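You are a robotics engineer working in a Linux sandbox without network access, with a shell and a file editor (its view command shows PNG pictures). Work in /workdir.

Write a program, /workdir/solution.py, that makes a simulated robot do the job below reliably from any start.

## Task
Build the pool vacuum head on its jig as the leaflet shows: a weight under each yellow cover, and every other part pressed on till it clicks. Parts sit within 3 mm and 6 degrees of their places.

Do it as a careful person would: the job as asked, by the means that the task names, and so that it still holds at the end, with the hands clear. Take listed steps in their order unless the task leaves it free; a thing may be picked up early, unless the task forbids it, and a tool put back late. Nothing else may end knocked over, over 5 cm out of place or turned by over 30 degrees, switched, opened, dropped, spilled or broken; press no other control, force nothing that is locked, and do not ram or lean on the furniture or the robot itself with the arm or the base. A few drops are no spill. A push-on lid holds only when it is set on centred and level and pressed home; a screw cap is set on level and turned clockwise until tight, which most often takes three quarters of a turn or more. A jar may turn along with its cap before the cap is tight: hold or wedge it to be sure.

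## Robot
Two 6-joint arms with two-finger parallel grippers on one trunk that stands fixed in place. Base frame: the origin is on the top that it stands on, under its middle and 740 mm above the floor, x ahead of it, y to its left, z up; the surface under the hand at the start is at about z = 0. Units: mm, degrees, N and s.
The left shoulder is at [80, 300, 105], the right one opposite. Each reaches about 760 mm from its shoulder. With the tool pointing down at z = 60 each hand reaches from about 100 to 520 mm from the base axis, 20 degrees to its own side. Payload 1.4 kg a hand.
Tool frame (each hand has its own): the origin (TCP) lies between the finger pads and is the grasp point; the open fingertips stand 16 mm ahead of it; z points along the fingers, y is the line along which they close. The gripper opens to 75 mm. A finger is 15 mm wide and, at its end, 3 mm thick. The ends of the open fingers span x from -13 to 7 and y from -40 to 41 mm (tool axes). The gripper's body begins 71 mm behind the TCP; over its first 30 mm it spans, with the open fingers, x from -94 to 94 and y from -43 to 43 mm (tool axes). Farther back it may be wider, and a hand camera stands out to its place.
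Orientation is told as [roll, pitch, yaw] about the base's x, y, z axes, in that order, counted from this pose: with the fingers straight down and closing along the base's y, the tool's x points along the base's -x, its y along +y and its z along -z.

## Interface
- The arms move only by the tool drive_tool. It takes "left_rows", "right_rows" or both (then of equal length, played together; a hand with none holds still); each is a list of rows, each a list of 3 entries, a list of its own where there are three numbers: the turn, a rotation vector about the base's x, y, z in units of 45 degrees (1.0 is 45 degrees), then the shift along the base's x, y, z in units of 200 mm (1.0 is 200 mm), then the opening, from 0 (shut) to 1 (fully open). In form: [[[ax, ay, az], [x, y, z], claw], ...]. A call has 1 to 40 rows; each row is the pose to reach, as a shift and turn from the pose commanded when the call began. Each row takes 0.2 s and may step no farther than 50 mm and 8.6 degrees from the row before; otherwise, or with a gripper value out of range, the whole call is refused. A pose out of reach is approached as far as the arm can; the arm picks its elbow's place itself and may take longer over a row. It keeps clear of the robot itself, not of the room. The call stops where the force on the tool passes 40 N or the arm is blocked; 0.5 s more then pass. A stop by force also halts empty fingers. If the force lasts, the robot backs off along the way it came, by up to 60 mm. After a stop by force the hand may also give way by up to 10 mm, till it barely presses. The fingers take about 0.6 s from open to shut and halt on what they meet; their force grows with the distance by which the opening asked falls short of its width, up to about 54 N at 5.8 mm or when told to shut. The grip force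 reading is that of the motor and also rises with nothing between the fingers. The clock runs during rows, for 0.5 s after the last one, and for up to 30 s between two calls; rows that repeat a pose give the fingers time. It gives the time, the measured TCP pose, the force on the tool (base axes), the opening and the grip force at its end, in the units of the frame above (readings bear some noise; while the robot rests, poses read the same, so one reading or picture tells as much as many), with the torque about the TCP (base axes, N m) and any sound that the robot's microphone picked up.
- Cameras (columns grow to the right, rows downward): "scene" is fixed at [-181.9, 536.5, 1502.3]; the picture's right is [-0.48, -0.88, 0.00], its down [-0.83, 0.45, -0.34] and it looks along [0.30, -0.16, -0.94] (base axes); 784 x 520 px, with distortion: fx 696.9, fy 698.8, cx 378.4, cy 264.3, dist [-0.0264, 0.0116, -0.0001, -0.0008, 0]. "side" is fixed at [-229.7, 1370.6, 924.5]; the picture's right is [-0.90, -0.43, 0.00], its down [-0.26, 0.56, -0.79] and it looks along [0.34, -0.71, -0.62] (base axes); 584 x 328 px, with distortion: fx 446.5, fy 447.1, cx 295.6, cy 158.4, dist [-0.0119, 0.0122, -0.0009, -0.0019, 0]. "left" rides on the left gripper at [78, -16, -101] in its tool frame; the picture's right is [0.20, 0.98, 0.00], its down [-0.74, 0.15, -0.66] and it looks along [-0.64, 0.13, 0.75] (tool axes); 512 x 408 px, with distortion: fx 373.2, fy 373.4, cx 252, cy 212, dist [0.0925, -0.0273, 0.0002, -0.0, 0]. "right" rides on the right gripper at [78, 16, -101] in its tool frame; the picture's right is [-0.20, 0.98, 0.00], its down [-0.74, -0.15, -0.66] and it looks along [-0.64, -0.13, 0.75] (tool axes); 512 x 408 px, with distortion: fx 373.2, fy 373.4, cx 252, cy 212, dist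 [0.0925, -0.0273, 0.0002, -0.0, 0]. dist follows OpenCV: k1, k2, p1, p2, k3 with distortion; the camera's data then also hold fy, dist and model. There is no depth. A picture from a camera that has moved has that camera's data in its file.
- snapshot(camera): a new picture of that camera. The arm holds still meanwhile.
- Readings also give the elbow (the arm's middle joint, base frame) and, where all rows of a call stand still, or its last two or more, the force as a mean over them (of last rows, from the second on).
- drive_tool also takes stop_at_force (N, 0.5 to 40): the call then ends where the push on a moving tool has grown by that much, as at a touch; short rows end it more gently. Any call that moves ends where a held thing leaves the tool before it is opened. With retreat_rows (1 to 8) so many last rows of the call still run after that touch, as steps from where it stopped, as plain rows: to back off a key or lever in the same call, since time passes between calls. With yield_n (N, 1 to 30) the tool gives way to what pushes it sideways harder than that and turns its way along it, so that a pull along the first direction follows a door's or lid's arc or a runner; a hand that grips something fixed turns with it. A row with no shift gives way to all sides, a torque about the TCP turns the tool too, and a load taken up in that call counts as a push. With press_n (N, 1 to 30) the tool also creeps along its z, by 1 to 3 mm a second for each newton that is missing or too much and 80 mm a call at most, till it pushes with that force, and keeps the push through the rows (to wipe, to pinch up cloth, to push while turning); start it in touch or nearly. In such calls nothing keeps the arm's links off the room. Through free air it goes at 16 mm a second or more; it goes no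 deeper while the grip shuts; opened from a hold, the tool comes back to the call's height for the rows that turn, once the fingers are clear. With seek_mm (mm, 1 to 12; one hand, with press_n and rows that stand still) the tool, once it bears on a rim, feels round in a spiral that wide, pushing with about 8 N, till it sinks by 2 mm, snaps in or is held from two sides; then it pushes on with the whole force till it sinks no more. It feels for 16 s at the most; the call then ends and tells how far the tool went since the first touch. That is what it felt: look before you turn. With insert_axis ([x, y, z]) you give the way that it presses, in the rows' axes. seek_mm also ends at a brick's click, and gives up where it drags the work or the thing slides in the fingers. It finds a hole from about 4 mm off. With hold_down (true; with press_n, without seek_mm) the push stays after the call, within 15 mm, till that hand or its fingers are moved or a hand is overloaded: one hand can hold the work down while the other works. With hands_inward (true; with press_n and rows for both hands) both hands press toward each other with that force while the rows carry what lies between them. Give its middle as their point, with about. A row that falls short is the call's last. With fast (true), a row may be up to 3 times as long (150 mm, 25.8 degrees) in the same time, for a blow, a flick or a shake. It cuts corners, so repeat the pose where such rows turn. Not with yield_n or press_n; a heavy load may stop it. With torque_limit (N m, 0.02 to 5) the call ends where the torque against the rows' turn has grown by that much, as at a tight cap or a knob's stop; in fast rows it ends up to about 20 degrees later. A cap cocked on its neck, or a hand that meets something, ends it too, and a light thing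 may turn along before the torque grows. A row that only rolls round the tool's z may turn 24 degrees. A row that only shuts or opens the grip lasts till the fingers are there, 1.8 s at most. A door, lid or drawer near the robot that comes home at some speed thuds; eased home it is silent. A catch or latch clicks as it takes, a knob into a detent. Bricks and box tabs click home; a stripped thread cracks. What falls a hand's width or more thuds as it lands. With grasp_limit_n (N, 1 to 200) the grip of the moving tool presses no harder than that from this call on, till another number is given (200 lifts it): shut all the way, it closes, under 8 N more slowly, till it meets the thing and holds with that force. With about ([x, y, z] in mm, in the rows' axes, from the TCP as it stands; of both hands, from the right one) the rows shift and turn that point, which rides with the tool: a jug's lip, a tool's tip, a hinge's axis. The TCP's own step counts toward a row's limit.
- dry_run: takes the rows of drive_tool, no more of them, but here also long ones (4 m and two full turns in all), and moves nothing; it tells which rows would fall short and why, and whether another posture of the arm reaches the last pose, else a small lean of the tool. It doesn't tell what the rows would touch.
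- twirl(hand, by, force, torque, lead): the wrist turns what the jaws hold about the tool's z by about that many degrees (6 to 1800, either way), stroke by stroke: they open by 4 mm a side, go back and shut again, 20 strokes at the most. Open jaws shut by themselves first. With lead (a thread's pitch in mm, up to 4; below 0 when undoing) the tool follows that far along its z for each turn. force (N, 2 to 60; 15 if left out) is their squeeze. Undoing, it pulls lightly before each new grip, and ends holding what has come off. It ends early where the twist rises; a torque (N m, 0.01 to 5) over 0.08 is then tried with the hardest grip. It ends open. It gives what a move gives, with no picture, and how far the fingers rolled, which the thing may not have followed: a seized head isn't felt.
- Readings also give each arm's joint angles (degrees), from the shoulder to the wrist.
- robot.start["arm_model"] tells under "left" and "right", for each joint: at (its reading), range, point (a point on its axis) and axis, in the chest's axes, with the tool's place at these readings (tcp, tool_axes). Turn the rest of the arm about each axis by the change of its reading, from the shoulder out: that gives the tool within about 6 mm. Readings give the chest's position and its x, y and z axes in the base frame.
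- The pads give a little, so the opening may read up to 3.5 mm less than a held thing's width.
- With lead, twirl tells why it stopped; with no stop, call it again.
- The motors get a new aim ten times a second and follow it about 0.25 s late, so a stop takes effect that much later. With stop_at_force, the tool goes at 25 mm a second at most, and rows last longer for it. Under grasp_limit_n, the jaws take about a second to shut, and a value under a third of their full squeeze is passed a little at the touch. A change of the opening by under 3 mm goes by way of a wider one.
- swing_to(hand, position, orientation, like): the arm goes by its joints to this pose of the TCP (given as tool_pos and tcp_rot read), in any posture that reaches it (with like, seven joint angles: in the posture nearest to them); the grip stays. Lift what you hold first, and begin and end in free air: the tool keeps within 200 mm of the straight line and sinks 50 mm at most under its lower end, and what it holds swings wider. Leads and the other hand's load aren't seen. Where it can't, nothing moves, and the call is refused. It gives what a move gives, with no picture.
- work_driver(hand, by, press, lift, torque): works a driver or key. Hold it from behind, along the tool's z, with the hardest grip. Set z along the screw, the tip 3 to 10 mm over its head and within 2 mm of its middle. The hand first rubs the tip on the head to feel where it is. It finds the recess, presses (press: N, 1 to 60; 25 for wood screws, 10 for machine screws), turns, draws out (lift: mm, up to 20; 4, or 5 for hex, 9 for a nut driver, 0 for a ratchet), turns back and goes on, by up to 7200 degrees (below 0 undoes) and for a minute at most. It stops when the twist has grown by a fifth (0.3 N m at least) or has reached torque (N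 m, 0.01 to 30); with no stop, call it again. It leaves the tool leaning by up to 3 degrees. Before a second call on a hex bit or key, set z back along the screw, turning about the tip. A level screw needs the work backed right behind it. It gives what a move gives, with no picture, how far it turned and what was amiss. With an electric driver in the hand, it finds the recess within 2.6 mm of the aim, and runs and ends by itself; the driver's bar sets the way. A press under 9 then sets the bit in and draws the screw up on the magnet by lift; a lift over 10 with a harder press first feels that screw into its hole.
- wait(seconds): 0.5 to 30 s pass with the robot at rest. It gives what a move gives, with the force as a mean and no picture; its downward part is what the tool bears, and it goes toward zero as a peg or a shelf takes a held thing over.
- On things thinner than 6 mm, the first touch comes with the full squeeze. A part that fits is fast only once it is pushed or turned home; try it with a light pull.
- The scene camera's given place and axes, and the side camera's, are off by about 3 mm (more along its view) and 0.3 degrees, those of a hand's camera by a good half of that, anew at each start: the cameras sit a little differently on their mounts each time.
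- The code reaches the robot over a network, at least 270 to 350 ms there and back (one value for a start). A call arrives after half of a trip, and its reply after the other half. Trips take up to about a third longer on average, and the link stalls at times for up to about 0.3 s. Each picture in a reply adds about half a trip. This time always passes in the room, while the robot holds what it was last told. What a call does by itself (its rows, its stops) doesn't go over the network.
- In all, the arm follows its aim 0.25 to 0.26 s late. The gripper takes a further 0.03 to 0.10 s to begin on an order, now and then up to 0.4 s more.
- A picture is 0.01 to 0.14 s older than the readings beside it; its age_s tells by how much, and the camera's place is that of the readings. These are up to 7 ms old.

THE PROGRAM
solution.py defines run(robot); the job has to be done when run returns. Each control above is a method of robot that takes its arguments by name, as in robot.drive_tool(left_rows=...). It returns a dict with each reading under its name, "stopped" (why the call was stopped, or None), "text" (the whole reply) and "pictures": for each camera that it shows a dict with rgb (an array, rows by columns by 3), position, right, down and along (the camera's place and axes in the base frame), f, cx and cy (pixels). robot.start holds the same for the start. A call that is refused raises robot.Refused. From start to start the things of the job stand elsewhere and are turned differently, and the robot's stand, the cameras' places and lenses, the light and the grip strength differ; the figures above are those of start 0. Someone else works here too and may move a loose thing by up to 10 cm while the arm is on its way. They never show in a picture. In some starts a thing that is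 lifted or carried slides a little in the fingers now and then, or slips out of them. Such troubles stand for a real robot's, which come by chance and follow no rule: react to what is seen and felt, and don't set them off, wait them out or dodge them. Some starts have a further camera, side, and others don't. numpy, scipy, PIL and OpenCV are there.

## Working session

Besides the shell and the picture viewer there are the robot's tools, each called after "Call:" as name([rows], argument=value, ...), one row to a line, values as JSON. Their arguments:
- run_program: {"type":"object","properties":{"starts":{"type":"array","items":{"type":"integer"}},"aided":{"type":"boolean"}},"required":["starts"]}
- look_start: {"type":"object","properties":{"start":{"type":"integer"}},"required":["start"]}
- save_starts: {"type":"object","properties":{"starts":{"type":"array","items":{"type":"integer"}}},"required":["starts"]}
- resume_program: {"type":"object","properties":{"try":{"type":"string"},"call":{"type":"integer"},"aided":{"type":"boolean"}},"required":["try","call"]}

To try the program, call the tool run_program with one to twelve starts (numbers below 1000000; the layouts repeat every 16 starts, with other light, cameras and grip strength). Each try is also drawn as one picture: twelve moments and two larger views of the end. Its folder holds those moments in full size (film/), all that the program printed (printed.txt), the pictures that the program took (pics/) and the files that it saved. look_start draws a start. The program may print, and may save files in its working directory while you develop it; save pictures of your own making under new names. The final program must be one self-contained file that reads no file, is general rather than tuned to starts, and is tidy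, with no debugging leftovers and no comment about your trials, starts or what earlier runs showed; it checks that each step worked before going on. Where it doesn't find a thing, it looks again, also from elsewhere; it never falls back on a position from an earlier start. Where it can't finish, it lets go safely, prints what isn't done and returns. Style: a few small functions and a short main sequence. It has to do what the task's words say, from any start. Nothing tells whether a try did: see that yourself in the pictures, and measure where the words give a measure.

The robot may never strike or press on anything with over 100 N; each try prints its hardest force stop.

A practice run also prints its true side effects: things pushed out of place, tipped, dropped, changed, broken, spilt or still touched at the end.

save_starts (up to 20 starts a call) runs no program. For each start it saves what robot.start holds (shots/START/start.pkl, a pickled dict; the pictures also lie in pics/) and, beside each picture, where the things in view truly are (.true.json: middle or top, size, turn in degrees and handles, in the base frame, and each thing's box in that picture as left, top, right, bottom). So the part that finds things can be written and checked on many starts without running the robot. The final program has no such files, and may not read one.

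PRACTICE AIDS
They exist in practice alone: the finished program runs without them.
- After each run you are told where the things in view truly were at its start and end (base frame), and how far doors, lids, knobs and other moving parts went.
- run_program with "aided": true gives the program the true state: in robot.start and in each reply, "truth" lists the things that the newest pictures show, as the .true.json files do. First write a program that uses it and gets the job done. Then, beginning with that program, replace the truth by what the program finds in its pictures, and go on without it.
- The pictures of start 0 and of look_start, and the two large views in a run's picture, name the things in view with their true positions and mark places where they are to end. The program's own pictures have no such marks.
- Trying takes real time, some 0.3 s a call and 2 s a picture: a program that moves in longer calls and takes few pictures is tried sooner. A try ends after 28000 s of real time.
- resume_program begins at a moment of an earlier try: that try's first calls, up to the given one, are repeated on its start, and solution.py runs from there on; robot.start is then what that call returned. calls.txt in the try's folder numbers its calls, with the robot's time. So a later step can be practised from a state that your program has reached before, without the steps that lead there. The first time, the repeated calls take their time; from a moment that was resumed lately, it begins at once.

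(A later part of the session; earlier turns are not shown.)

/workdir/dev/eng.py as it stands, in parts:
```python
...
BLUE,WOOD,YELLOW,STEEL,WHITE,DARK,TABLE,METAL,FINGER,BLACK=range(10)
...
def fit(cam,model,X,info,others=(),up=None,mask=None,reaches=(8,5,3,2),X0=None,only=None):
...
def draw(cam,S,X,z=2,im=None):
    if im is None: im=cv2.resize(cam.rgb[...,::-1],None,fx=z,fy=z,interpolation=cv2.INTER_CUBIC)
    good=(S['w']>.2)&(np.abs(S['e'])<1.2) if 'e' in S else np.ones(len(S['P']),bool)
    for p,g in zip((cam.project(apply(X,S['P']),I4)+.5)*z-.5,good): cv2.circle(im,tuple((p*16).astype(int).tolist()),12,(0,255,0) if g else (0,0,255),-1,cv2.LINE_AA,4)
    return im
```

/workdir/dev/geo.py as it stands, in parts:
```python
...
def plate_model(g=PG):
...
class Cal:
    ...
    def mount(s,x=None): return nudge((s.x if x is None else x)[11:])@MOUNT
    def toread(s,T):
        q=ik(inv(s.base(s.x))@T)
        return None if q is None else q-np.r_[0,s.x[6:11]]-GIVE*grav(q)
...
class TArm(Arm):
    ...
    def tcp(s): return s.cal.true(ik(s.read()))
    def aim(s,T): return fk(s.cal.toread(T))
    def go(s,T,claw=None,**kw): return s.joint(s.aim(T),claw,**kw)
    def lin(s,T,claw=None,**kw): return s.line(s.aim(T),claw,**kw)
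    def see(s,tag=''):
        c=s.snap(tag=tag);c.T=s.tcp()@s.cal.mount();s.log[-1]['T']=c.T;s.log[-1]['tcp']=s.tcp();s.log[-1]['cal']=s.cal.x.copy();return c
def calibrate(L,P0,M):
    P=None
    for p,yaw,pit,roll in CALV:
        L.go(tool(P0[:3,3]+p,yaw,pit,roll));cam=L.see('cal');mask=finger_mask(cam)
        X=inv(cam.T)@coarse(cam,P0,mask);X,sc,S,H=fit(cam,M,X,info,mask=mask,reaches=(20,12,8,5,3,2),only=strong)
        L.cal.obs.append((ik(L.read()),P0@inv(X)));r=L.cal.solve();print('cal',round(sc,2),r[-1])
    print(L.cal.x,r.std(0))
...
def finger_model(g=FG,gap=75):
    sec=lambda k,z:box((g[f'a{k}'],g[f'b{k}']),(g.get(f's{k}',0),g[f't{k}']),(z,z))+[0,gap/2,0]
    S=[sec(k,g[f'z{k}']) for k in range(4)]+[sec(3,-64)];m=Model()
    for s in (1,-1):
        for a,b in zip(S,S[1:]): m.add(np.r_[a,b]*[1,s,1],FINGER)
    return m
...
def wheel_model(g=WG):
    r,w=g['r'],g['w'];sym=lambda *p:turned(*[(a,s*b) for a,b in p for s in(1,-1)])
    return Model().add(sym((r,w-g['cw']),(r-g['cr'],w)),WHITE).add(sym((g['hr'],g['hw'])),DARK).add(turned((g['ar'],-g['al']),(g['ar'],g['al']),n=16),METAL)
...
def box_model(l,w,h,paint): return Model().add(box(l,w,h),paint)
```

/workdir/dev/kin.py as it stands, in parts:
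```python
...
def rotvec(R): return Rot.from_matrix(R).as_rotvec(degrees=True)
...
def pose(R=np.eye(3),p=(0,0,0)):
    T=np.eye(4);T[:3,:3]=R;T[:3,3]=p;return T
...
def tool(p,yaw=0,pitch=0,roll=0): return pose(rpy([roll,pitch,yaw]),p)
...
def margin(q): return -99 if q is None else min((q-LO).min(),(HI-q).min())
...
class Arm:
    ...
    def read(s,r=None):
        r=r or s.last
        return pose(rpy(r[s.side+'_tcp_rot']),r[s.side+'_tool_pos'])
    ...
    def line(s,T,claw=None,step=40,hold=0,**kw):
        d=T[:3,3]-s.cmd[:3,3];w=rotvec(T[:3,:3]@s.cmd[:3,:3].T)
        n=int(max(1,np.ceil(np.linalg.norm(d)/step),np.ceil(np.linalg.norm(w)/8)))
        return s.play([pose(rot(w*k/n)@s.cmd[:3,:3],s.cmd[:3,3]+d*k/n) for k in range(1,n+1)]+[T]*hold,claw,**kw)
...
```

```bash
cd /workdir; cat dev/eng.py
```

```text
from kin import *
from scipy.spatial import ConvexHull
BLUE,WOOD,YELLOW,STEEL,WHITE,DARK,TABLE,METAL,FINGER,BLACK=range(10)
PAINT=np.array([[65,135,215],[175,135,85],[215,180,35],[112,115,120],[225,222,215],[75,78,84],[150,152,150],[150,150,155],[55,55,55],[45,47,52]],float)
def unit(v):
    v=np.asarray(v,float);return v/np.maximum(np.linalg.norm(v,axis=-1,keepdims=True),1e-9)
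def box(x,y,z):
    x,y,z=[(-v/2,v/2) if np.isscalar(v) else v for v in (x,y,z)]
    return np.array([[a,b,c] for a in x for b in y for c in z],float)
def turned(*profile,n=28):
    a=np.arange(n)*2*np.pi/n
    return np.array([[r*np.cos(t),r*np.sin(t),z] for r,z in profile for t in a])
class Hull:
    def __init__(s,pts,step=2.):
        h=ConvexHull(pts);s.planes=np.unique(h.equations.round(5),axis=0);s.pts=pts[h.vertices]
        s.mid=(pts.max(0)+pts.min(0))/2;s.radius=np.linalg.norm(pts-s.mid,axis=1).max();rows=[]
        for f,(tri,nb) in enumerate(zip(h.simplices,h.neighbors)):
            for k,g in enumerate(nb):
                n1,n2=h.equations[f,:3],h.equations[g,:3]
                if g>f and n1@n2<.9999:
                    a,b=pts[np.delete(tri,k)];L=np.linalg.norm(b-a);m=max(1,int(L/step))
                    rows+=[np.r_[a+(b-a)*(i+.5)/m,(b-a)/L,n1,n2] for i in range(m)]
        s.edges=np.array(rows).reshape(-1,4,3)
    def span(s,o,d):
        den=d@s.planes[:,:3].T;t=-(s.planes[:,:3]@o+s.planes[:,3])/np.where(np.abs(den)<1e-9,1e-9,den)
        tin,tout=np.where(den<=-1e-9,t,-1e9),np.where(den>-1e-9,t,1e9)
        return tin.max(1),tout.min(1),tin.argmax(1),tout.argmin(1)
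class Model:
    def __init__(s): s.solids=[]
    def add(s,pts,paint,*holes,edges=True):
        s.solids.append((Hull(pts),paint,[Hull(h) for h in holes],edges))
        s.edges=np.concatenate([h.edges for b,_,hs,e in s.solids if e for h in [b]+hs] or [np.zeros((0,4,3))]);return s
    def cast(s,o,d):
        T,P,N=np.full(len(d),1e9),np.full(len(d),-1),np.zeros((len(d),3))
        for body,paint,holes,_ in s.solids:
            c=body.mid-o;i=np.flatnonzero((d@c)**2>c@c-body.radius**2)
            if not len(i): continue
            t,end,f,_=body.span(o,d[i]);n=body.planes[f,:3]
            for h in holes:
                a,b,_,g=h.span(o,d[i]);thru=(a<=t)&(t<b);t=np.where(thru,b,t);n=np.where(thru[:,None],-h.planes[g,:3],n)
            k=(t<end)&(t>0)&(t<T[i]);i=i[k];T[i],P[i],N[i]=t[k],paint,n[k]
        return T,P,N
def cast(scene,d,up):
    """scene: [(model, pose in camera)], d unit rays -> depth, colour, index of thing"""
    T,C,W,M=np.full(len(d),1e9),np.tile(PAINT[TABLE]*.85,(len(d),1)),np.full(len(d),-1),np.full(len(d),TABLE)
    for j,(m,X) in enumerate(scene):
        t,p,n=m.cast(-X[:3,:3].T@X[:3,3],d@X[:3,:3]);k=t<T
        T[k],W[k],M[k]=t[k],j,p[k];C[k]=PAINT[p[k]]*(.62+.38*np.clip(n[k]@X[:3,:3].T@up,-.3,1))[:,None]
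    return T,C,W,M
def render(cam,scene,up,s=1):
    h,w=cam.rgb.shape[:2];uv=np.stack(np.meshgrid(np.arange(0,w,s),np.arange(0,h,s)),-1)
    return cast(scene,unit(cam.rays(uv.reshape(-1,2))),up)[1].reshape(uv.shape[0],-1,3).astype(np.uint8)
I4=np.eye(4)
def samples(cam,model,X,others,up,mask=None,off=1.2):
    E=model.edges;P=apply(X,E[:,0]);V=E[:,1:]@X[:3,:3].T
    f1,f2=(V[:,1]*P).sum(1)<0,(V[:,2]*P).sum(1)<0
    k=((f1!=f2)|((V[:,1]*V[:,2]).sum(1)<.85))&(P[:,2]>25);E,P,V=E[k],P[k],V[k]
    uv=cam.project(P,I4);h,w=cam.rgb.shape[:2]
    k=(uv>4).all(1)&(uv<[w-5,h-5]).all(1)&(np.abs(P[:,:2])<P[:,2:]).all(1)&(np.abs((unit(P)*V[:,0]).sum(1))<.95)
    if mask is not None: k[k]=~mask[uv[k,1].astype(int),uv[k,0].astype(int)]
    E,P,V=E[k],P[k],V[k]
    n=unit(np.cross(P,V[:,0]))*off/cam.K[0,0];r=np.linalg.norm(P,axis=1);d=unit(P)
    T,C,W,M=[a.reshape(2,len(P),*a.shape[1:]) for a in cast([(model,X)]+others,unit(np.r_[d+n,d-n]),up)]
    C*=np.where(T>r+2.5,.8,1)[...,None]
    step=C[0]-C[1];step[np.isin(M,(WHITE,STEEL,METAL,TABLE)).all(0)&(M[0]!=M[1])]=np.where(C[0,:,:1]>C[1,:,:1],30,-30)[np.isin(M,(WHITE,STEEL,METAL,TABLE)).all(0)&(M[0]!=M[1])];size=np.linalg.norm(step,axis=1);tol=3+r*.012
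    k=(T.min(0)>r-tol)&((np.abs(T-r)<tol)&(W==0)).any(0)&(size>15)
    either=np.isin(M,(WHITE,STEEL,METAL,TABLE)).all(0)
    return dict(P=E[k,0],D=E[k,1],step=unit(step[k]),size=size[k],paint=M[:,k].T,either=either[k])
def search(cam,S,X,reach):
    P=apply(X,S['P']);D=S['D']@X[:3,:3].T;uv=cam.project(P,I4)
    n=unit(cam.project(P+.1*unit(np.cross(P,D)),I4)-uv);t=n[:,::-1]*[1,-1]
    k=np.arange(-int(reach)-2,int(reach)+3)
    if not hasattr(cam,'img'): cam.img=cv2.GaussianBlur(cam.rgb.astype(np.float32),(0,0),.6)
    line=0
    for a in (-1.5,0,1.5):
        m=(uv[:,None]+a*t[:,None]+k[None,:,None]*n[:,None]).astype(np.float32)
        line=line+cv2.remap(cam.img,m,None,cv2.INTER_LINEAR,borderMode=cv2.BORDER_REPLICATE)/3
    line=(line*S['step'][:,None]).sum(2);g=line[:,2:]-line[:,:-2];g=np.where(S['either'][:,None],np.maximum(g,-.7*g),g)
    a,b,c=g[:,:-2],g[:,1:-1],g[:,2:];k=k[2:-2]
    peak=(b>=a)&(b>c)&(b>3)
    score=np.where(peak,np.sqrt(np.maximum(b,0))*np.exp(-.5*(k/(.8*reach))**2),0);j=score.argmax(1);i=np.arange(len(j))
    a,b,c=a[i,j],b[i,j],c[i,j];ok=peak[i,j]
    e=k[j]+np.where(ok,.5*(a-c)/np.minimum(a-2*b+c,-1e-6),0)
    return uv+e[:,None]*n,n,e,np.where(ok,np.clip(b/25,0,1),0)
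def nudge(v): return pose(rot(v[3:]),v[:3])
def jac(cam,P,X,n):
    """pixel shift along n per mm and degree of a nudge in the model's frame"""
    Q=apply(X,P);f=cam.K[0,0]
    g=(np.c_[n,-(n*Q[:,:2]).sum(1)/Q[:,2]]*f/Q[:,2:])@X[:3,:3]
    return np.c_[g,np.cross(P,g)*np.pi/180]
def fit(cam,model,X,info,others=(),up=None,mask=None,reaches=(8,5,3,2),X0=None,only=None):
    X0=X if X0 is None else X0
    up=cam.T[2,:3] if up is None else up
    for reach in reaches:
        S=samples(cam,model,X,list(others),up,mask)
        if only is not None:
            k=only(S,reach);S={a:v[k] for a,v in S.items()}
        if len(S['P'])<8: return X,0,S,info
        for _ in range(3):
            q,n,e,w=search(cam,S,X,reach)
            for _ in range(3):
                e=((q-cam.project(apply(X,S['P']),I4))*n).sum(1);J=jac(cam,S['P'],X,n);W=w/(1+(e/(.25*reach))**2)*.3
                D=inv(X0)@X;H=J.T@(J*W[:,None])+info
                X=X@nudge(np.linalg.solve(H,J.T@(W*e)-info@np.r_[D[:3,3],rotvec(D[:3,:3])]))
    q,n,e,w=search(cam,S,X,2);S['e'],S['w']=e,w
    return X,np.mean(w*(np.abs(e)<1.2)),S,H
def draw(cam,S,X,z=2,im=None):
    if im is None: im=cv2.resize(cam.rgb[...,::-1],None,fx=z,fy=z,interpolation=cv2.INTER_CUBIC)
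    good=(S['w']>.2)&(np.abs(S['e'])<1.2) if 'e' in S else np.ones(len(S['P']),bool)
    for p,g in zip((cam.project(apply(X,S['P']),I4)+.5)*z-.5,good): cv2.circle(im,tuple((p*16).astype(int).tolist()),12,(0,255,0) if g else (0,0,255),-1,cv2.LINE_AA,4)
    return im
```

```bash
cd /workdir; cat dev/geo.py; cat dev/exp.py; cat dev/ba.py
```

```text
from eng import *
PG={'L': 180, 'W': 90, 'cr': 12, 'th': 4, 'wx': 58, 'wy1': 50, 'wy2': 145, 'wl': 18.47, 'ww': 8.21, 'py1': 74, 'py2': 136, 'pl': 31.09, 'pw': 17.1, 'pt': 1.99, 'ph': 3.44, 'ro': 23.46, 'ri': 19.48, 'rc': 20.42, 'rh': 17.3, 'rx': -14, 'hr': 15.79, 'cl': 12.87, 'cu': 10.02, 'ct': 6, 'ch': 16.19, 'cs': 4.12, 'cc': 1.44, 'cb': 5.63, 'cy': 8, 'hy': 12, 'ht': 6, 'hh': 22.23, 'hl': 14.62, 'hu': 12.03, 'hs': 4.62, 'hb': 8.58, 'hx': 56, 'pc': 0.8, 'rd': 1.38, 'cd': 1.83}
def plate_model(g=PG):
    class G: pass
    G=G();G.__dict__.update(g);m=Model()
    corner=turned((G.cr,-G.th),(G.cr,0));corner[:,:2]+=np.sign(corner[:,:2]+1e-6)*[G.W-G.cr,G.L-G.cr]
    corner=np.r_[corner,corner*[-1,1,1],corner*[1,-1,1],corner*[-1,-1,1]]
    wheels=[(x,y) for x in (G.wx,-G.wx) for y in (-G.wy2,-G.wy1,G.wy1,G.wy2)]
    m.add(corner,BLUE,*[box(2*G.wl,2*G.ww,(-G.th-.01,.01))+[x,y,0] for x,y in wheels],turned((G.hr,-G.th-.01),(G.hr,.01))+[G.rx,0,0])
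    m.add(turned((G.ro,0),(G.ro,G.rh))+[G.rx,0,0],BLUE,turned((G.ri,G.rh-G.rd),(G.rc,G.rh+.01))+[G.rx,0,0],turned((G.ri,-.01),(G.ri,G.rh-G.rd+.01))+[G.rx,0,0])
    for y in (-G.py2,-G.py1,G.py1,G.py2):
        m.add(box(2*G.pl,2*G.pw,(0,G.ph))+[0,y,0],BLUE,box(2*(G.pl-G.pt),2*(G.pw-G.pt),(-.01,G.ph+.01))+[0,y,0])
    def clip(x,y,y0,t,l,h,s,b,u):
        for sy in (-1,1):
            m.add(box(2*s,(y0,y0+t),(0,b))*[1,sy,1]+[x,y,0],BLUE)
            for sx in (-1,1):
                m.add(np.array([[a,c,z] for a,z in ((s,0),(s,h-G.cd),(s+G.cc,h),(u,h),(l,0)) for c in (y0,y0+t)])*[sx,sy,1]+[x,y,0],BLUE)
    for x,y in wheels: clip(x,y,G.cy,G.ct,G.cl,G.ch,G.cs,G.cb,G.cu)
    clip(G.hx,0,G.hy,G.ht,G.hl,G.hh,G.hs,G.hb,G.hu)
    m.add(box(204,396,(-22,-12)),WOOD,edges=False)
    for s in (-1,1):
        for t in (-1,1):
            m.add(box((90.5,101),(90,120),(-12,2))*[s,t,1],WOOD,edges=False).add(box((45,75),(180.5,192),(-12,2))*[s,t,1],WOOD,edges=False)
    return m
def finger_mask(cam):
    m=np.zeros(cam.rgb.shape[:2],np.uint8)
    cv2.fillPoly(m,[np.array([[0,235],[110,175],[145,128],[155,132],[98,408],[0,408]]),np.array([[358,168],[367,170],[420,265],[512,350],[512,408],[250,408],[270,368],[335,372],[338,230]])],1)
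    return cv2.dilate(m,np.ones((13,13)))>0
def blueness(rgb):
    f=rgb.astype(np.float32);return (f[...,2]-f[...,0])/(f[...,2]+f[...,0]+20)
def coarse(cam,P0,mask):
    sm=cv2.resize((blueness(cam.rgb)>.15).astype(np.float32),None,fx=.25,fy=.25,interpolation=cv2.INTER_AREA)
    uv=np.stack(np.meshgrid(np.arange(128)*4+1.5,np.arange(102)*4+1.5),-1).reshape(-1,2);k=~mask[uv[:,1].astype(int),uv[:,0].astype(int)]
    P=apply(inv(P0),cam.onplane(uv[k],P0[2,3]))[:,:2];b=sm.ravel()[k]-.5;near=np.abs(P).max(1)<260;P,b=P[near],b[near]
    tpl=-np.ones((300,300),np.float32);tpl[105:195,60:240]=1
    for x in (58,-58):
        for y in(-147,-51,51,147): tpl[150+(x-18)//2:150+(x+18)//2,150+(y-8)//2:150+(y+8)//2]=-2
    cv2.circle(tpl,(150,148),8,-1,-1)
    best=(-1e9,)
    for a in np.arange(-8,8.1,1):
        Q=(P@rz(a)[:2,:2]/2+150).astype(int)[:, :]-20;k=((Q>=0)&(Q<260)).all(1);im=np.zeros((260,260),np.float32);np.add.at(im,tuple(Q[k].T),b[k])
        r=cv2.matchTemplate(tpl,im,cv2.TM_CCORR);i=np.unravel_index(r.argmax(),r.shape)
        best=max(best,(r.max(),a,(i[0]-20)*2,(i[1]-20)*2))
    return P0@pose(rz(best[1]))@pose(p=[-best[2],-best[3],0])
info=np.diag(1/np.array([20,20,8,3,3,5.])**2)
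def strong(S,reach): return ((S['paint']!=BLUE).any(1))|(reach<5)

from scipy.optimize import least_squares
MOUNT=pose(np.array([[0.2027,-0.7386,-0.6429],[0.9792,0.1533,0.1327],[0.0005,-0.6565,0.7543]]),[77.7,-16,-100.8])
u,_,v=np.linalg.svd(MOUNT[:3,:3]);MOUNT[:3,:3]=u@v
def grav(q):
    T,fr=fk(q,full=True);P,A,_=chain('left')
    cm=[(1,[80,300,237],1.47),(2,[205,300,420],.98),(3,[330,300,385],.47),(4,[330,300,350],.4),(5,[318,300,280],.7)]
    tau=np.zeros(6)
    for j in range(1,5):
        p=apply(fr[j],P[j]);a=fr[j][:3,:3]@A[j]
        m=sum((apply(fr[i],c)-p)*w for i,c,w in cm if i>=j);tau[j]=(m[0]*a[1]-m[1]*a[0])*9.81e-3
    return tau
GIVE=np.array([0,.05,.06,.6,.6,0])
class Cal:
    def __init__(s): s.x=np.zeros(17);s.x[4]=.7;s.x[8]=-2.4;s.x0=s.x.copy();s.obs=[]
    def base(s,x): return pose(p=[60,300,0])@nudge(x[:6])@pose(p=[-60,-300,0])
    def true(s,q,x=None,g=None):
        x=s.x if x is None else x
        return s.base(x)@fk(q+np.r_[0,x[6:11]]+GIVE*(grav(q) if g is None else g))
    def mount(s,x=None): return nudge((s.x if x is None else x)[11:])@MOUNT
    def toread(s,T):
        q=ik(inv(s.base(s.x))@T)
        return None if q is None else q-np.r_[0,s.x[6:11]]-GIVE*grav(q)
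    def solve(s):
        G=[grav(q) for q,_ in s.obs]
        def res(x):
            o=[]
            for (q,C),g in zip(s.obs,G):
                D=inv(s.true(q,x,g))@C@inv(s.mount(x));o.append(np.r_[D[:3,3]/.5,rotvec(D[:3,:3])/.18])
            return np.r_[np.ravel(o),(x-s.x0)/[10,10,2,.5,.5,2,.5,.5,1.5,2,2,1.3,1.3,1.3,.15,.15,.15]]
        r=least_squares(res,s.x,loss='soft_l1');s.x=r.x;return r.fun[:-17].reshape(-1,6)*[.5,.5,.5,.18,.18,.18]
class TArm(Arm):
    def __init__(s,robot): Arm.__init__(s,robot,'left');s.cal=Cal()
    def tcp(s): return s.cal.true(ik(s.read()))
    def aim(s,T): return fk(s.cal.toread(T))
    def go(s,T,claw=None,**kw): return s.joint(s.aim(T),claw,**kw)
    def lin(s,T,claw=None,**kw): return s.line(s.aim(T),claw,**kw)
    def see(s,tag=''):
        c=s.snap(tag=tag);c.T=s.tcp()@s.cal.mount();s.log[-1]['T']=c.T;s.log[-1]['tcp']=s.tcp();s.log[-1]['cal']=s.cal.x.copy();return c
def calibrate(L,P0,M):
    P=None
    for p,yaw,pit,roll in CALV:
        L.go(tool(P0[:3,3]+p,yaw,pit,roll));cam=L.see('cal');mask=finger_mask(cam)
        X=inv(cam.T)@coarse(cam,P0,mask);X,sc,S,H=fit(cam,M,X,info,mask=mask,reaches=(20,12,8,5,3,2),only=strong)
        L.cal.obs.append((ik(L.read()),P0@inv(X)));r=L.cal.solve();print('cal',round(sc,2),r[-1])
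    print(L.cal.x,r.std(0))
def scene_plate(cam,M):
    P=coarse(cam,pose(p=[290,370,22]),np.zeros((600,800),bool))
    return P
CALV=(([0,-20,110],0,3,0),([5,-110,100],-70,20,5),([-10,20,100],-75,22,-4),([0,130,100],-50,15,0),([-20,100,100],75,10,0),([0,-60,90],60,10,-5))
FG=dict(z0=16,a0=-5,b0=5,t0=2.5,z1=0,a1=-22,b1=6,t1=6,a2=-45,b2=6.5,t2=12,a3=-75,b3=7,t3=25,s1=.3,s2=1,s3=2,z2=-24,z3=-50)
def finger_model(g=FG,gap=75):
    sec=lambda k,z:box((g[f'a{k}'],g[f'b{k}']),(g.get(f's{k}',0),g[f't{k}']),(z,z))+[0,gap/2,0]
    S=[sec(k,g[f'z{k}']) for k in range(4)]+[sec(3,-64)];m=Model()
    for s in (1,-1):
        for a,b in zip(S,S[1:]): m.add(np.r_[a,b]*[1,s,1],FINGER)
    return m
WG=dict(r=18,w=7,cw=2,cr=2,hr=11,hw=7.3,ar=3,al=15,mid=.01)
def wheel_model(g=WG):
    r,w=g['r'],g['w'];sym=lambda *p:turned(*[(a,s*b) for a,b in p for s in(1,-1)])
    return Model().add(sym((r,w-g['cw']),(r-g['cr'],w)),WHITE).add(sym((g['hr'],g['hw'])),DARK).add(turned((g['ar'],-g['al']),(g['ar'],g['al']),n=16),METAL)
CG=dict(r=19,ri=16,h=62,fr=23,f0=14,f1=19,sr=18.5)
def cuff_model(g=CG):
    return Model().add(turned((g['r'],g['f1']),(g['r'],g['h'])),WHITE,turned((g['ri'],0),(g['ri'],g['h']+.01))).add(turned((g['fr'],g['f0']),(g['fr'],g['f1'])),WHITE).add(turned((g['sr'],0),(g['sr'],g['f0'])),WHITE)
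HG=dict(r=14,ri=11,h=130,lx=10,ly=10,lh=28,pz=9,pr=3.5,pl=19,bz=104,br=4,by=14)
def handle_model(g=HG):
    m=Model().add(turned((g['r'],g['lh']),(g['r'],g['h'])),DARK,turned((g['ri'],60),(g['ri'],g['h']+.01))).add(box(2*g['lx'],2*g['ly'],(0,g['lh'])),DARK)
    m.add(turned((g['pr'],-g['pl']),(g['pr'],g['pl']),n=16)@rx(90)+[0,0,g['pz']],METAL)
    for s in(1,-1): m.add(turned((g['br'],12),(g['br'],g['by']+1),(g['br']/2,g['by']+3),n=16)@rx(90*s)+[0,0,g['bz']],WHITE)
    return m
def box_model(l,w,h,paint): return Model().add(box(l,w,h),paint)
from geo import *
import pickle,sys
def view(L,target,dist,yaw,pitch,up=.2,tag=''):
    R=rpy([0,pitch,yaw]);C=R@MOUNT[:3,:3];c=np.array(target)-dist*(C[:,2]-up*C[:,1])
    T=pose(R,c-R@MOUNT[:3,3]);q=L.cal.toread(T)
    if margin(q)<1: print('skip',tag,q);return
    print(tag,T[:3,3])
    if hasattr(L,'robot'): L.go(T);L.see(tag)
def tour(L):
    for y,p in ((30,0),(60,-20),(100,10),(0,-35),(130,-20)): view(L,[103,664,18],135,y,p,.3,'wheel')
    if hasattr(L,'robot'): L.go(tool([200,640,130],50,-15))
    for y,p in ((40,-15),(90,-25),(10,-35),(65,-45)): view(L,[383,773,14],165,y,p,.3,'lying')
    for y,p,z in ((45,-35,30),(20,-40,30),(75,-35,40),(45,-45,80),(75,-40,90)): view(L,[470,760,z],250,y,p,.15,'handle')
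    if hasattr(L,'robot'): L.go(tool([300,500,150],30,-15))
    for y,p in ((20,10),(60,-10),(-20,-15),(20,-25)): view(L,[432,445,25],200,y,p,.25,'cuff')
def run(robot):
    sys.stdout=open('out.txt','w')
    L=TArm(robot);R=Arm(robot,'right');M=plate_model()
    calibrate(L,pose(p=[270,345,22]),M)
    L.go(tool([270,345,90],-90,20))
    for c in (1,.8,.6,.4,.2,0,1):
        L.line(L.cmd,c,hold=3);L.see('gap')
    L.go(tool([200,560,140],40))
    tour(L)
    L.go(tool([300,300,150]))
    L.go(tool([250,40,130],-60))
    R.joint(tool([300,-170,150],100,-49))
    for yaw in (-90,-45,0,45):
        L.go(tool([280,60,120],yaw));R.snap(tag='gripper');R.log[-1]['tcp']=L.tcp()
    pickle.dump((L.log,R.log),open('log.pkl','wb'));sys.stdout.close();sys.stdout=sys.__stdout__
if __name__=='__main__':
    class A: cal=Cal()
    tour(A);print(ik(tool([300,-170,150],100,-49),'right'))
from eng import *
from scipy.spatial import cKDTree
def bundle(build,g,views,free,reaches,info,strong=None,verbose=True):
    """views: list of [cam,X,mask,others]; refines g and X in place"""
    for reach in reaches:
        M=build(g);key=lambda m:np.c_[m.edges[:,0],3*(m.edges[:,2]+m.edges[:,3])]
        dP=[]
        for a in free:
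            M2=build({**g,a:g[a]+.013});d,i=cKDTree(key(M2)).query(key(M));D=(M2.edges[i,0]-M.edges[:,0])/.013;D[d>.06]=0;dP.append(D)
        dP=np.stack(dP,-1);tree=cKDTree(np.c_[M.edges[:,0],M.edges[:,1]])
        A=np.eye(len(free))*.5;b=np.zeros(len(free));sc=[]
        for v in views:
            cam,X,mask,others=v
            X,s,S,H=fit(cam,M,X,info,others,mask=mask,reaches=(reach,),only=strong);v[1]=X;sc.append(s)
            S=samples(cam,M,X,list(others),cam.T[2,:3],mask)
            q,n,e,w=search(cam,S,X,reach);J=jac(cam,S['P'],X,n);W=w/(1+(e/(.35*reach))**2)
            G=np.einsum('ij,ijk->ik',J[:,:3],dP[tree.query(np.c_[S['P'],S['D']])[1]])
            Hi=np.linalg.inv(J.T@(J*W[:,None])+info);B=J.T@(G*W[:,None])
            A+=G.T@(G*W[:,None])-B.T@Hi@B;b+=G.T@(W*e)-B.T@Hi@(J.T@(W*e))
        d=np.clip(np.linalg.solve(A,b)*1.5,-1.5,1.5)
        for a,x in zip(free,d): g[a]=round(float(g[a]+x),2)
        if verbose: print(reach,'score %.3f'%np.mean(sc),flush=True)
    return g
```

View /workdir/start0/pics/000_scene.png

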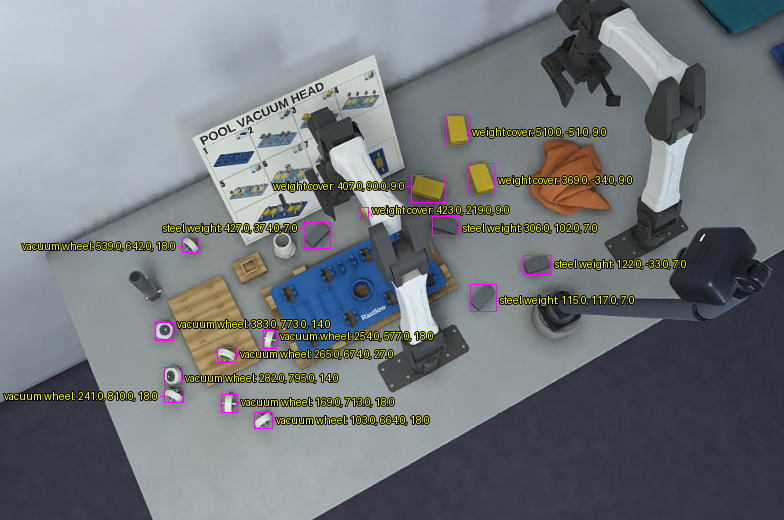

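```bash
cd /workdir; cat mont.py; ls v | head -100; ls runs/006_start0 runs/006_start0/pics; cat shots/0/pics/*scene.true.json | head -50; ls shots/0 shots/0/pics
```

```text
import sys, cv2, numpy as np
def mont(files, out, cols=2, scale=1.0):
    ims=[cv2.imread(f) if isinstance(f,str) else f for f in files]
    ims=[cv2.resize(i,None,fx=scale,fy=scale,interpolation=cv2.INTER_CUBIC if scale>1 else cv2.INTER_AREA) for i in ims]
    h=max(i.shape[0] for i in ims); w=max(i.shape[1] for i in ims)
    rows=(len(ims)+cols-1)//cols
    M=np.zeros((rows*h,cols*w,3),np.uint8)
    for k,i in enumerate(ims):
        r,c=divmod(k,cols); M[r*h:r*h+i.shape[0],c*w:c*w+i.shape[1]]=i
    cv2.imwrite(out,M)
if __name__=='__main__':
    mont(sys.argv[4:],sys.argv[1],int(sys.argv[2]),float(sys.argv[3]))
a.png
b.png
c.png
d.png
runs/006_start0:
calls.txt
film
film.png
log.pkl
out.txt
pics
printed.txt
solution.py

runs/006_start0/pics:
000_left.json
000_left.png
000_right.json
000_right.png
000_scene.json
000_scene.png
000_side.json
000_side.png
002_left.json
002_left.png
005_left.json
005_left.png
007_left.json
007_left.png
010_left.json
010_left.png
013_left.json
013_left.png
015_left.json
015_left.png
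019_left.json
019_left.png
021_left.json
021_left.png
024_left.json
024_left.png
026_left.json
026_left.png
028_left.json
028_left.png
031_left.json
031_left.png
033_left.json
033_left.png
037_left.json
037_left.png
039_left.json
039_left.png
042_left.json
042_left.png
044_left.json
044_left.png
048_left.json
048_left.png
051_left.json
051_left.png
053_left.json
053_left.png
056_left.json
056_left.png
058_left.json
058_left.png
061_left.json
061_left.png
063_left.json
063_left.png
067_left.json
067_left.png
069_left.json
069_left.png
072_left.json
072_left.png
079_right.json
079_right.png
081_right.json
081_right.png
083_right.json
083_right.png
086_right.json
086_right.png
{"time_s": 0.0, "things": [{"name": "steel weight", "centre": [122.0, -33.0, 7.0], "size": [28.0, 56.0, 14.0], "yaw": 170.0, "tilt": 0, "foot_top_z": [0.0, 14.0], "box": [523, 255, 551, 274]}, {"name": "steel weight", "centre": [115.0, 117.0, 7.0], "size": [28.0, 56.0, 14.0], "yaw": 19.0, "tilt": 0, "foot_top_z": [0.0, 14.0], "box": [470, 284, 496, 311]}, {"name": "steel weight", "centre": [427.0, 374.0, 7.0], "size": [28.0, 56.0, 14.0], "yaw": 18.0, "tilt": 0, "foot_top_z": [0.0, 14.0], "box": [304, 222, 330, 248]}, {"name": "steel weight", "centre": [306.0, 102.0, 7.0], "size": [28.0, 56.0, 14.0], "yaw": -47.0, "tilt": 0, "foot_top_z": [0.0, 14.0], "box": [432, 216, 459, 235]}, {"name": "vacuum wheel", "centre": [539.0, 642.0, 18.0], "size": [30.0, 38.0, 38.0], "yaw": -67.0, "tilt": 10, "foot_top_z": [-4.0, 41.0], "box": [182, 237, 198, 252]}, {"name": "vacuum wheel", "centre": [241.0, 810.0, 18.0], "size": [30.0, 38.0, 38.0], "yaw": -53.0, "tilt": 10, "foot_top_z": [-4.0, 41.0], "box": [164, 389, 183, 402]}, {"name": "vacuum wheel", "centre": [103.0, 664.0, 18.0], "size": [30.0, 38.0, 38.0], "yaw":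 -173.0, "tilt": 10, "foot_top_z": [-4.0, 41.0], "box": [254, 412, 272, 428]}, {"name": "vacuum wheel", "centre": [265.0, 674.0, 27.0], "size": [30.0, 38.0, 38.0], "yaw": -44.0, "tilt": 10, "foot_top_z": [5.0, 50.0], "box": [217, 347, 236, 362]}, {"name": "vacuum wheel", "centre": [383.0, 773.0, 14.0], "size": [30.0, 38.0, 38.0], "yaw": 55.0, "tilt": 63, "foot_top_z": [-11.0, 40.0], "box": [155, 322, 173, 340]}, {"name": "vacuum wheel", "centre": [282.0, 795.0, 14.0], "size": [30.0, 38.0, 38.0], "yaw": -85.0, "tilt": 120, "foot_top_z": [-11.0, 39.0], "box": [164, 367, 181, 385]}, {"name": "vacuum wheel", "centre": [254.0, 577.0, 18.0], "size": [30.0, 38.0, 38.0], "yaw": -129.0, "tilt": 10, "foot_top_z": [-4.0, 41.0], "box": [263, 330, 276, 348]}, {"name": "vacuum wheel", "centre": [169.0, 713.0, 18.0], "size": [30.0, 38.0, 38.0], "yaw": -120.0, "tilt": 10, "foot_top_z": [-4.0, 41.0], "box": [221, 394, 237, 412]}, {"name": "weight cover", "centre": [423.0, 219.0, 9.0], "size": [42.0, 70.0, 18.0], "yaw": 14.0, "tilt": 0, "foot_top_z": [0.0, 18.0], "box": [360, 207, 368, 219]}, {"name": "weight cover", "centre": [369.0, -34.0, 9.0], "size": [42.0, 70.0, 18.0], "yaw": 77.0, "tilt": 0, "foot_top_z": [0.0, 18.0], "box": [468, 163, 494, 195]}, {"name": "weight cover", "centre": [407.0, 90.0, 9.0], "size": [42.0, 70.0, 18.0], "yaw": 133.0, "tilt": 0, "foot_top_z": [0.0, 18.0], "box": [411, 175, 445, 202]}, {"name": "weight cover", "centre": [510.0, -51.0, 9.0], "size": [42.0, 70.0, 18.0], "yaw": -112.0, "tilt": 0, "foot_top_z": [0.0, 18.0], "box": [446, 115, 468, 145]}]}shots/0:
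pics
start.pkl

shots/0/pics:
000_left.json
000_left.png
000_left.true.json
000_right.json
000_right.png
000_right.true.json
000_scene.json
000_scene.png
000_scene.true.json
000_side.json
000_side.png
000_side.true.json
```

```bash
cd /workdir; cat >> dev/geo.py <<'E'
FG={'z0':16,'a0':-1.84,'b0':5.51,'t0':3.26,'z1':0,'a1':-16.68,'b1':7.24,'t1':4.19,'a2':-37.82,'b2':8.09,'t2':10.38,'a3':-62.74,'b3':6.46,'t3':23.3,'s1':-0.16,'s2':1.26,'s3':3.01,'z2':-24,'z3':-50}
WG=dict(r=19,w=7.5,cw=2,cr=2,hr=11.8,hw=7.7,ar=3.3,al=15)
CG=dict(r=19.3,ri=16,h=62,fr=24,f0=14,f1=19,sr=19)
HG=dict(r=14,ri=11,h=130,lx=9.5,ly=11.3,lh=32,pz=10,pr=3.4,pl=18.8,bz=103,br=4,by=14)
E
cat > dev/exp.py <<'E'
from geo import *
import pickle,sys
M=plate_model();WM=wheel_model(WG);WT=box_model(28,56,14,STEEL);CV=box_model(42,70,18,YELLOW)
BODY=np.zeros((408,512),bool);BODY[360:]=1
def look(L,model,X,tag,inf,others=(),reaches=(20,12,8,5,3,2),cam=None,only=None):
    cam=cam or L.see(tag);C=inv(cam.T)
    oth=[(finger_model(FG,L.last['left_finger_gap']),inv(L.cal.mount()))]+[(m,C@Y) for m,Y in others]
    Y,sc,S,H=fit(cam,model,C@X,inf,oth,mask=BODY,reaches=reaches,only=only)
    cam.im=draw(cam,S,Y,2,getattr(cam,'im',None));cv2.imwrite('fit_%02d_%s.jpg'%(len(L.log),tag),cam.im)
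    D=inv(X)@cam.T@Y;print('  fit',tag,'%.2f'%sc,len(S['P']),D[:3,3],rotvec(D[:3,:3]));return cam.T@Y,cam
def up(T,h): return pose(p=[0,0,h])@T
def servo(L,T,n=3,tol=.4,**kw):
    A=L.aim(T);off=L.cmd[:3,3]-L.read()[:3,3]
    L.line(pose(A[:3,:3],A[:3,3]),**kw)
    for _ in range(n):
        e=A[:3,3]-L.read()[:3,3]
        if np.linalg.norm(e)<tol: break
        L.line(pose(p=e*.8)@L.cmd)
sig=lambda *s:np.diag(1/np.array(s,float)**2)
def pick(L,model,X,G,claw,inf,tag):
    L.go(up(X@G,90),claw);L.lin(up(X@G,45));X,_=look(L,model,X,tag,inf)
    servo(L,up(X@G,20),1);X,_=look(L,model,X,tag,inf,reaches=(8,5,3,2))
    servo(L,X@G,1);L.line(L.cmd,0);H=inv(L.tcp())@X
    L.line(up(L.cmd,90));return H
def place(L,model,H,P,S,tag,hs=(35,12),others=()):
    L.go(up(P@S@inv(H),90))
    for h in hs:
        servo(L,up(P@S@inv(H),h))
        X,cam=look(L,model,L.tcp()@H,tag+'_held',sig(3,3,3,3,3,3),[(M,P)],reaches=(8,5,3,2));H=inv(L.tcp())@X
        P,_=look(L,M,P,tag+'_held',info,[(model,X)]+[(m,P@Y) for m,Y in others],reaches=(8,5,3,2),cam=cam,only=strong)
        D=inv(P@S)@X;print('  REL',D[:3,3],rotvec(D[:3,:3]))
    servo(L,up(P@S@inv(H),hs[-1]))
    return P,H
def rel(L,model,H,P,S,tag):
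    X,cam=look(L,model,L.tcp()@H,tag,sig(3,3,3,3,3,3),[(M,P)],reaches=(8,5,3,2))
    P,_=look(L,M,P,tag,info,[(model,X)],reaches=(8,5,3,2),cam=cam,only=strong)
    D=inv(P@S)@X;print('  REL',D[:3,3],rotvec(D[:3,:3]))
def run(robot):
    sys.stdout=open('out.txt','w',buffering=1)
    L=TArm(robot);P=pose(p=[267,348,25.7])
    calibrate(L,P,M)
    try:
        X=pose(rz(-47+180),[306,102,7]);G=pose(rz(-90)@DOWN,[0,0,14])
        G=pose(rz(90)@DOWN,[0,0,14]) if margin(L.cal.toread(X@G))<3 else G
        H=pick(L,WT,X,G,.6,sig(10,10,1,1,1,5),'w')
        S=pose(rz(90),[0,-74,7]);S=S if (S@inv(H))[1,1]>0 else S@pose(rz(180))
        P,H=place(L,WT,H,P,S,'w',(30,7))
        for h in (3,1,0,-1): L.lin(up(P@S@inv(H),h),hold=2)
        rel(L,WT,H,P,S,'w_in');L.line(L.cmd,.48);L.line(up(L.cmd,30));look(L,WT,P@S,'w_done',sig(3,3,3,3,3,3),[(M,P)]);L.line(up(L.cmd,60));S0=S
        X=pose(rz(133),[407,90,9]);G=pose(rz(-90)@DOWN,[0,0,12])
        H=pick(L,CV,X,G,.8,sig(10,10,1,1,1,5),'c')
        S=pose(rz(90),[0,-74,9]);S=S if (S@inv(H))[1,1]>0 else S@pose(rz(180))
        P,H=place(L,CV,H,P,S,'c',(35,8),[(WT,S0)])
        for h in (4,2,0,-2,-4,-6,-9): L.lin(up(P@S@inv(H),h),hold=2)
        rel(L,CV,H,P,S,'c_in');L.line(L.cmd,.68);L.line(up(L.cmd,30));look(L,CV,P@S,'c_done',sig(3,3,3,3,3,3),[(M,P)]);L.line(up(L.cmd,70))
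        X=pose(rz(-173+180)@ry(90),[103,664,19]);G=inv(X)@tool([103,664,19+7+16],97)
        H=pick(L,WM,X,G,.5,sig(10,10,10,5,5,.1),'wh')
        S=pose(rx(90),[58,145,9]);A=[S@pose(rx(f)@rz(a)) for f in (0,180) for a in range(0,360,2)];S=max(A,key=lambda S:np.trace((S@inv(H))[:3,:3]@DOWN))
        P,H=place(L,WM,H,P,S,'wh',(40,22))
        for h in (15,10,7,4,2,0,-2,-4,-7): L.lin(up(P@S@inv(H),h),hold=2)
        rel(L,WM,H,P,S,'wh_in');L.line(L.cmd,.35);L.line(up(L.cmd,30));look(L,WM,P@S,'wh_done',sig(3,3,3,3,3,3),[(M,P)]);L.line(up(L.cmd,70))
    finally:
        pickle.dump(L.log,open('log.pkl','wb'));sys.stdout.close();sys.stdout=sys.__stdout__
E
cat solution.py
```

```text
import sys; sys.path.insert(0,'/workdir/dev')
from exp import run
```

Call:
run_program(starts=[0])

```text
start 0: the program crashed; ended at 95 s after 72 calls; force stops 0; side effects: none; picture: runs/007_start0/film.png
truly, at the start (base frame, mm): steel weight middle [122.0, -33.0, 7.0], turned 170.0 degrees; steel weight middle [115.0, 117.0, 7.0], turned 19.0 degrees; steel weight middle [427.0, 374.0, 7.0], turned 18.0 degrees; steel weight middle [306.0, 102.0, 7.0], turned -47.0 degrees; vacuum wheel middle [539.0, 642.0, 18.0], turned -67.0 degrees; vacuum wheel middle [241.0, 810.0, 18.0], turned -53.0 degrees; vacuum wheel middle [103.0, 664.0, 18.0], turned -173.0 degrees; vacuum wheel middle [265.0, 674.0, 27.0], turned -44.0 degrees; vacuum wheel middle [383.0, 773.0, 14.0], turned 55.0 degrees; vacuum wheel middle [282.0, 795.0, 14.0], turned -85.0 degrees; vacuum wheel middle [254.0, 577.0, 18.0], turned -129.0 degrees; vacuum wheel middle [169.0, 713.0, 18.0], turned -120.0 degrees; weight cover middle [423.0, 219.0, 9.0], turned 14.0 degrees; weight cover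 middle [369.0, -34.0, 9.0], turned 77.0 degrees; weight cover middle [407.0, 90.0, 9.0], turned 133.0 degrees; weight cover middle [510.0, -51.0, 9.0], turned -112.0 degrees
truly, at the end (base frame, mm): steel weight middle [122.0, -33.0, 7.0], turned 170.0 degrees; steel weight middle [115.0, 117.0, 7.0], turned 19.0 degrees; steel weight middle [427.0, 374.0, 7.0], turned 18.0 degrees; steel weight middle [265.0, 276.0, 32.0], turned -90.0 degrees; vacuum wheel middle [539.0, 642.0, 18.0], turned -67.0 degrees; vacuum wheel middle [241.0, 810.0, 18.0], turned -53.0 degrees; vacuum wheel middle [103.0, 664.0, 18.0], turned -173.0 degrees; vacuum wheel middle [265.0, 674.0, 27.0], turned -44.0 degrees; vacuum wheel middle [383.0, 773.0, 14.0], turned 55.0 degrees; vacuum wheel middle [282.0, 795.0, 14.0], turned -85.0 degrees; vacuum wheel middle [254.0, 577.0, 18.0], turned -129.0 degrees; vacuum wheel middle [169.0, 713.0, 18.0], turned -120.0 degrees; weight cover middle [423.0, 219.0, 9.0], turned 14.0 degrees; weight cover middle [369.0, -34.0, 9.0], turned 77.0 degrees; weight cover middle [265.0, 276.0, 34.0], turned 90.0 degrees; weight cover middle [510.0, -51.0, 9.0], turned -112.0 degrees
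Traceback (most recent call last):
  File "/workdir/dev/exp.py", line 57, in run
    H=pick(L,WM,X,G,.5,sig(10,10,10,5,5,.1),'wh')
  File "/workdir/dev/exp.py", line 21, in pick
    L.go(up(X@G,90),claw);L.lin(up(X@G,45));X,_=look(L,model,X,tag,inf)
    ~~~~^^^^^^^^^^^^^^^^^
  File "/workdir/dev/geo.py", line 82, in go
    def go(s,T,claw=None,**kw): return s.joint(s.aim(T),claw,**kw)
                                       ~~~~~~~^^^^^^^^^^^^^^^^^^^^
  File "/workdir/dev/kin.py", line 88, in joint
    assert margin(b)>0,(T,b)
           ^^^^^^^^^^^
AssertionError: (array([[  0.16,  -0.99,   0.01, 112.31],
       [ -0.99,  -0.16,  -0.03, 658.36],
       [  0.04,  -0.01,  -1.  , 137.  ],
       [  0.  ,   0.  ,   0.  ,   1.  ]]), array([-84.01,  33.29,  59.06,  89.53,  88.98,  15.4 ]))
```

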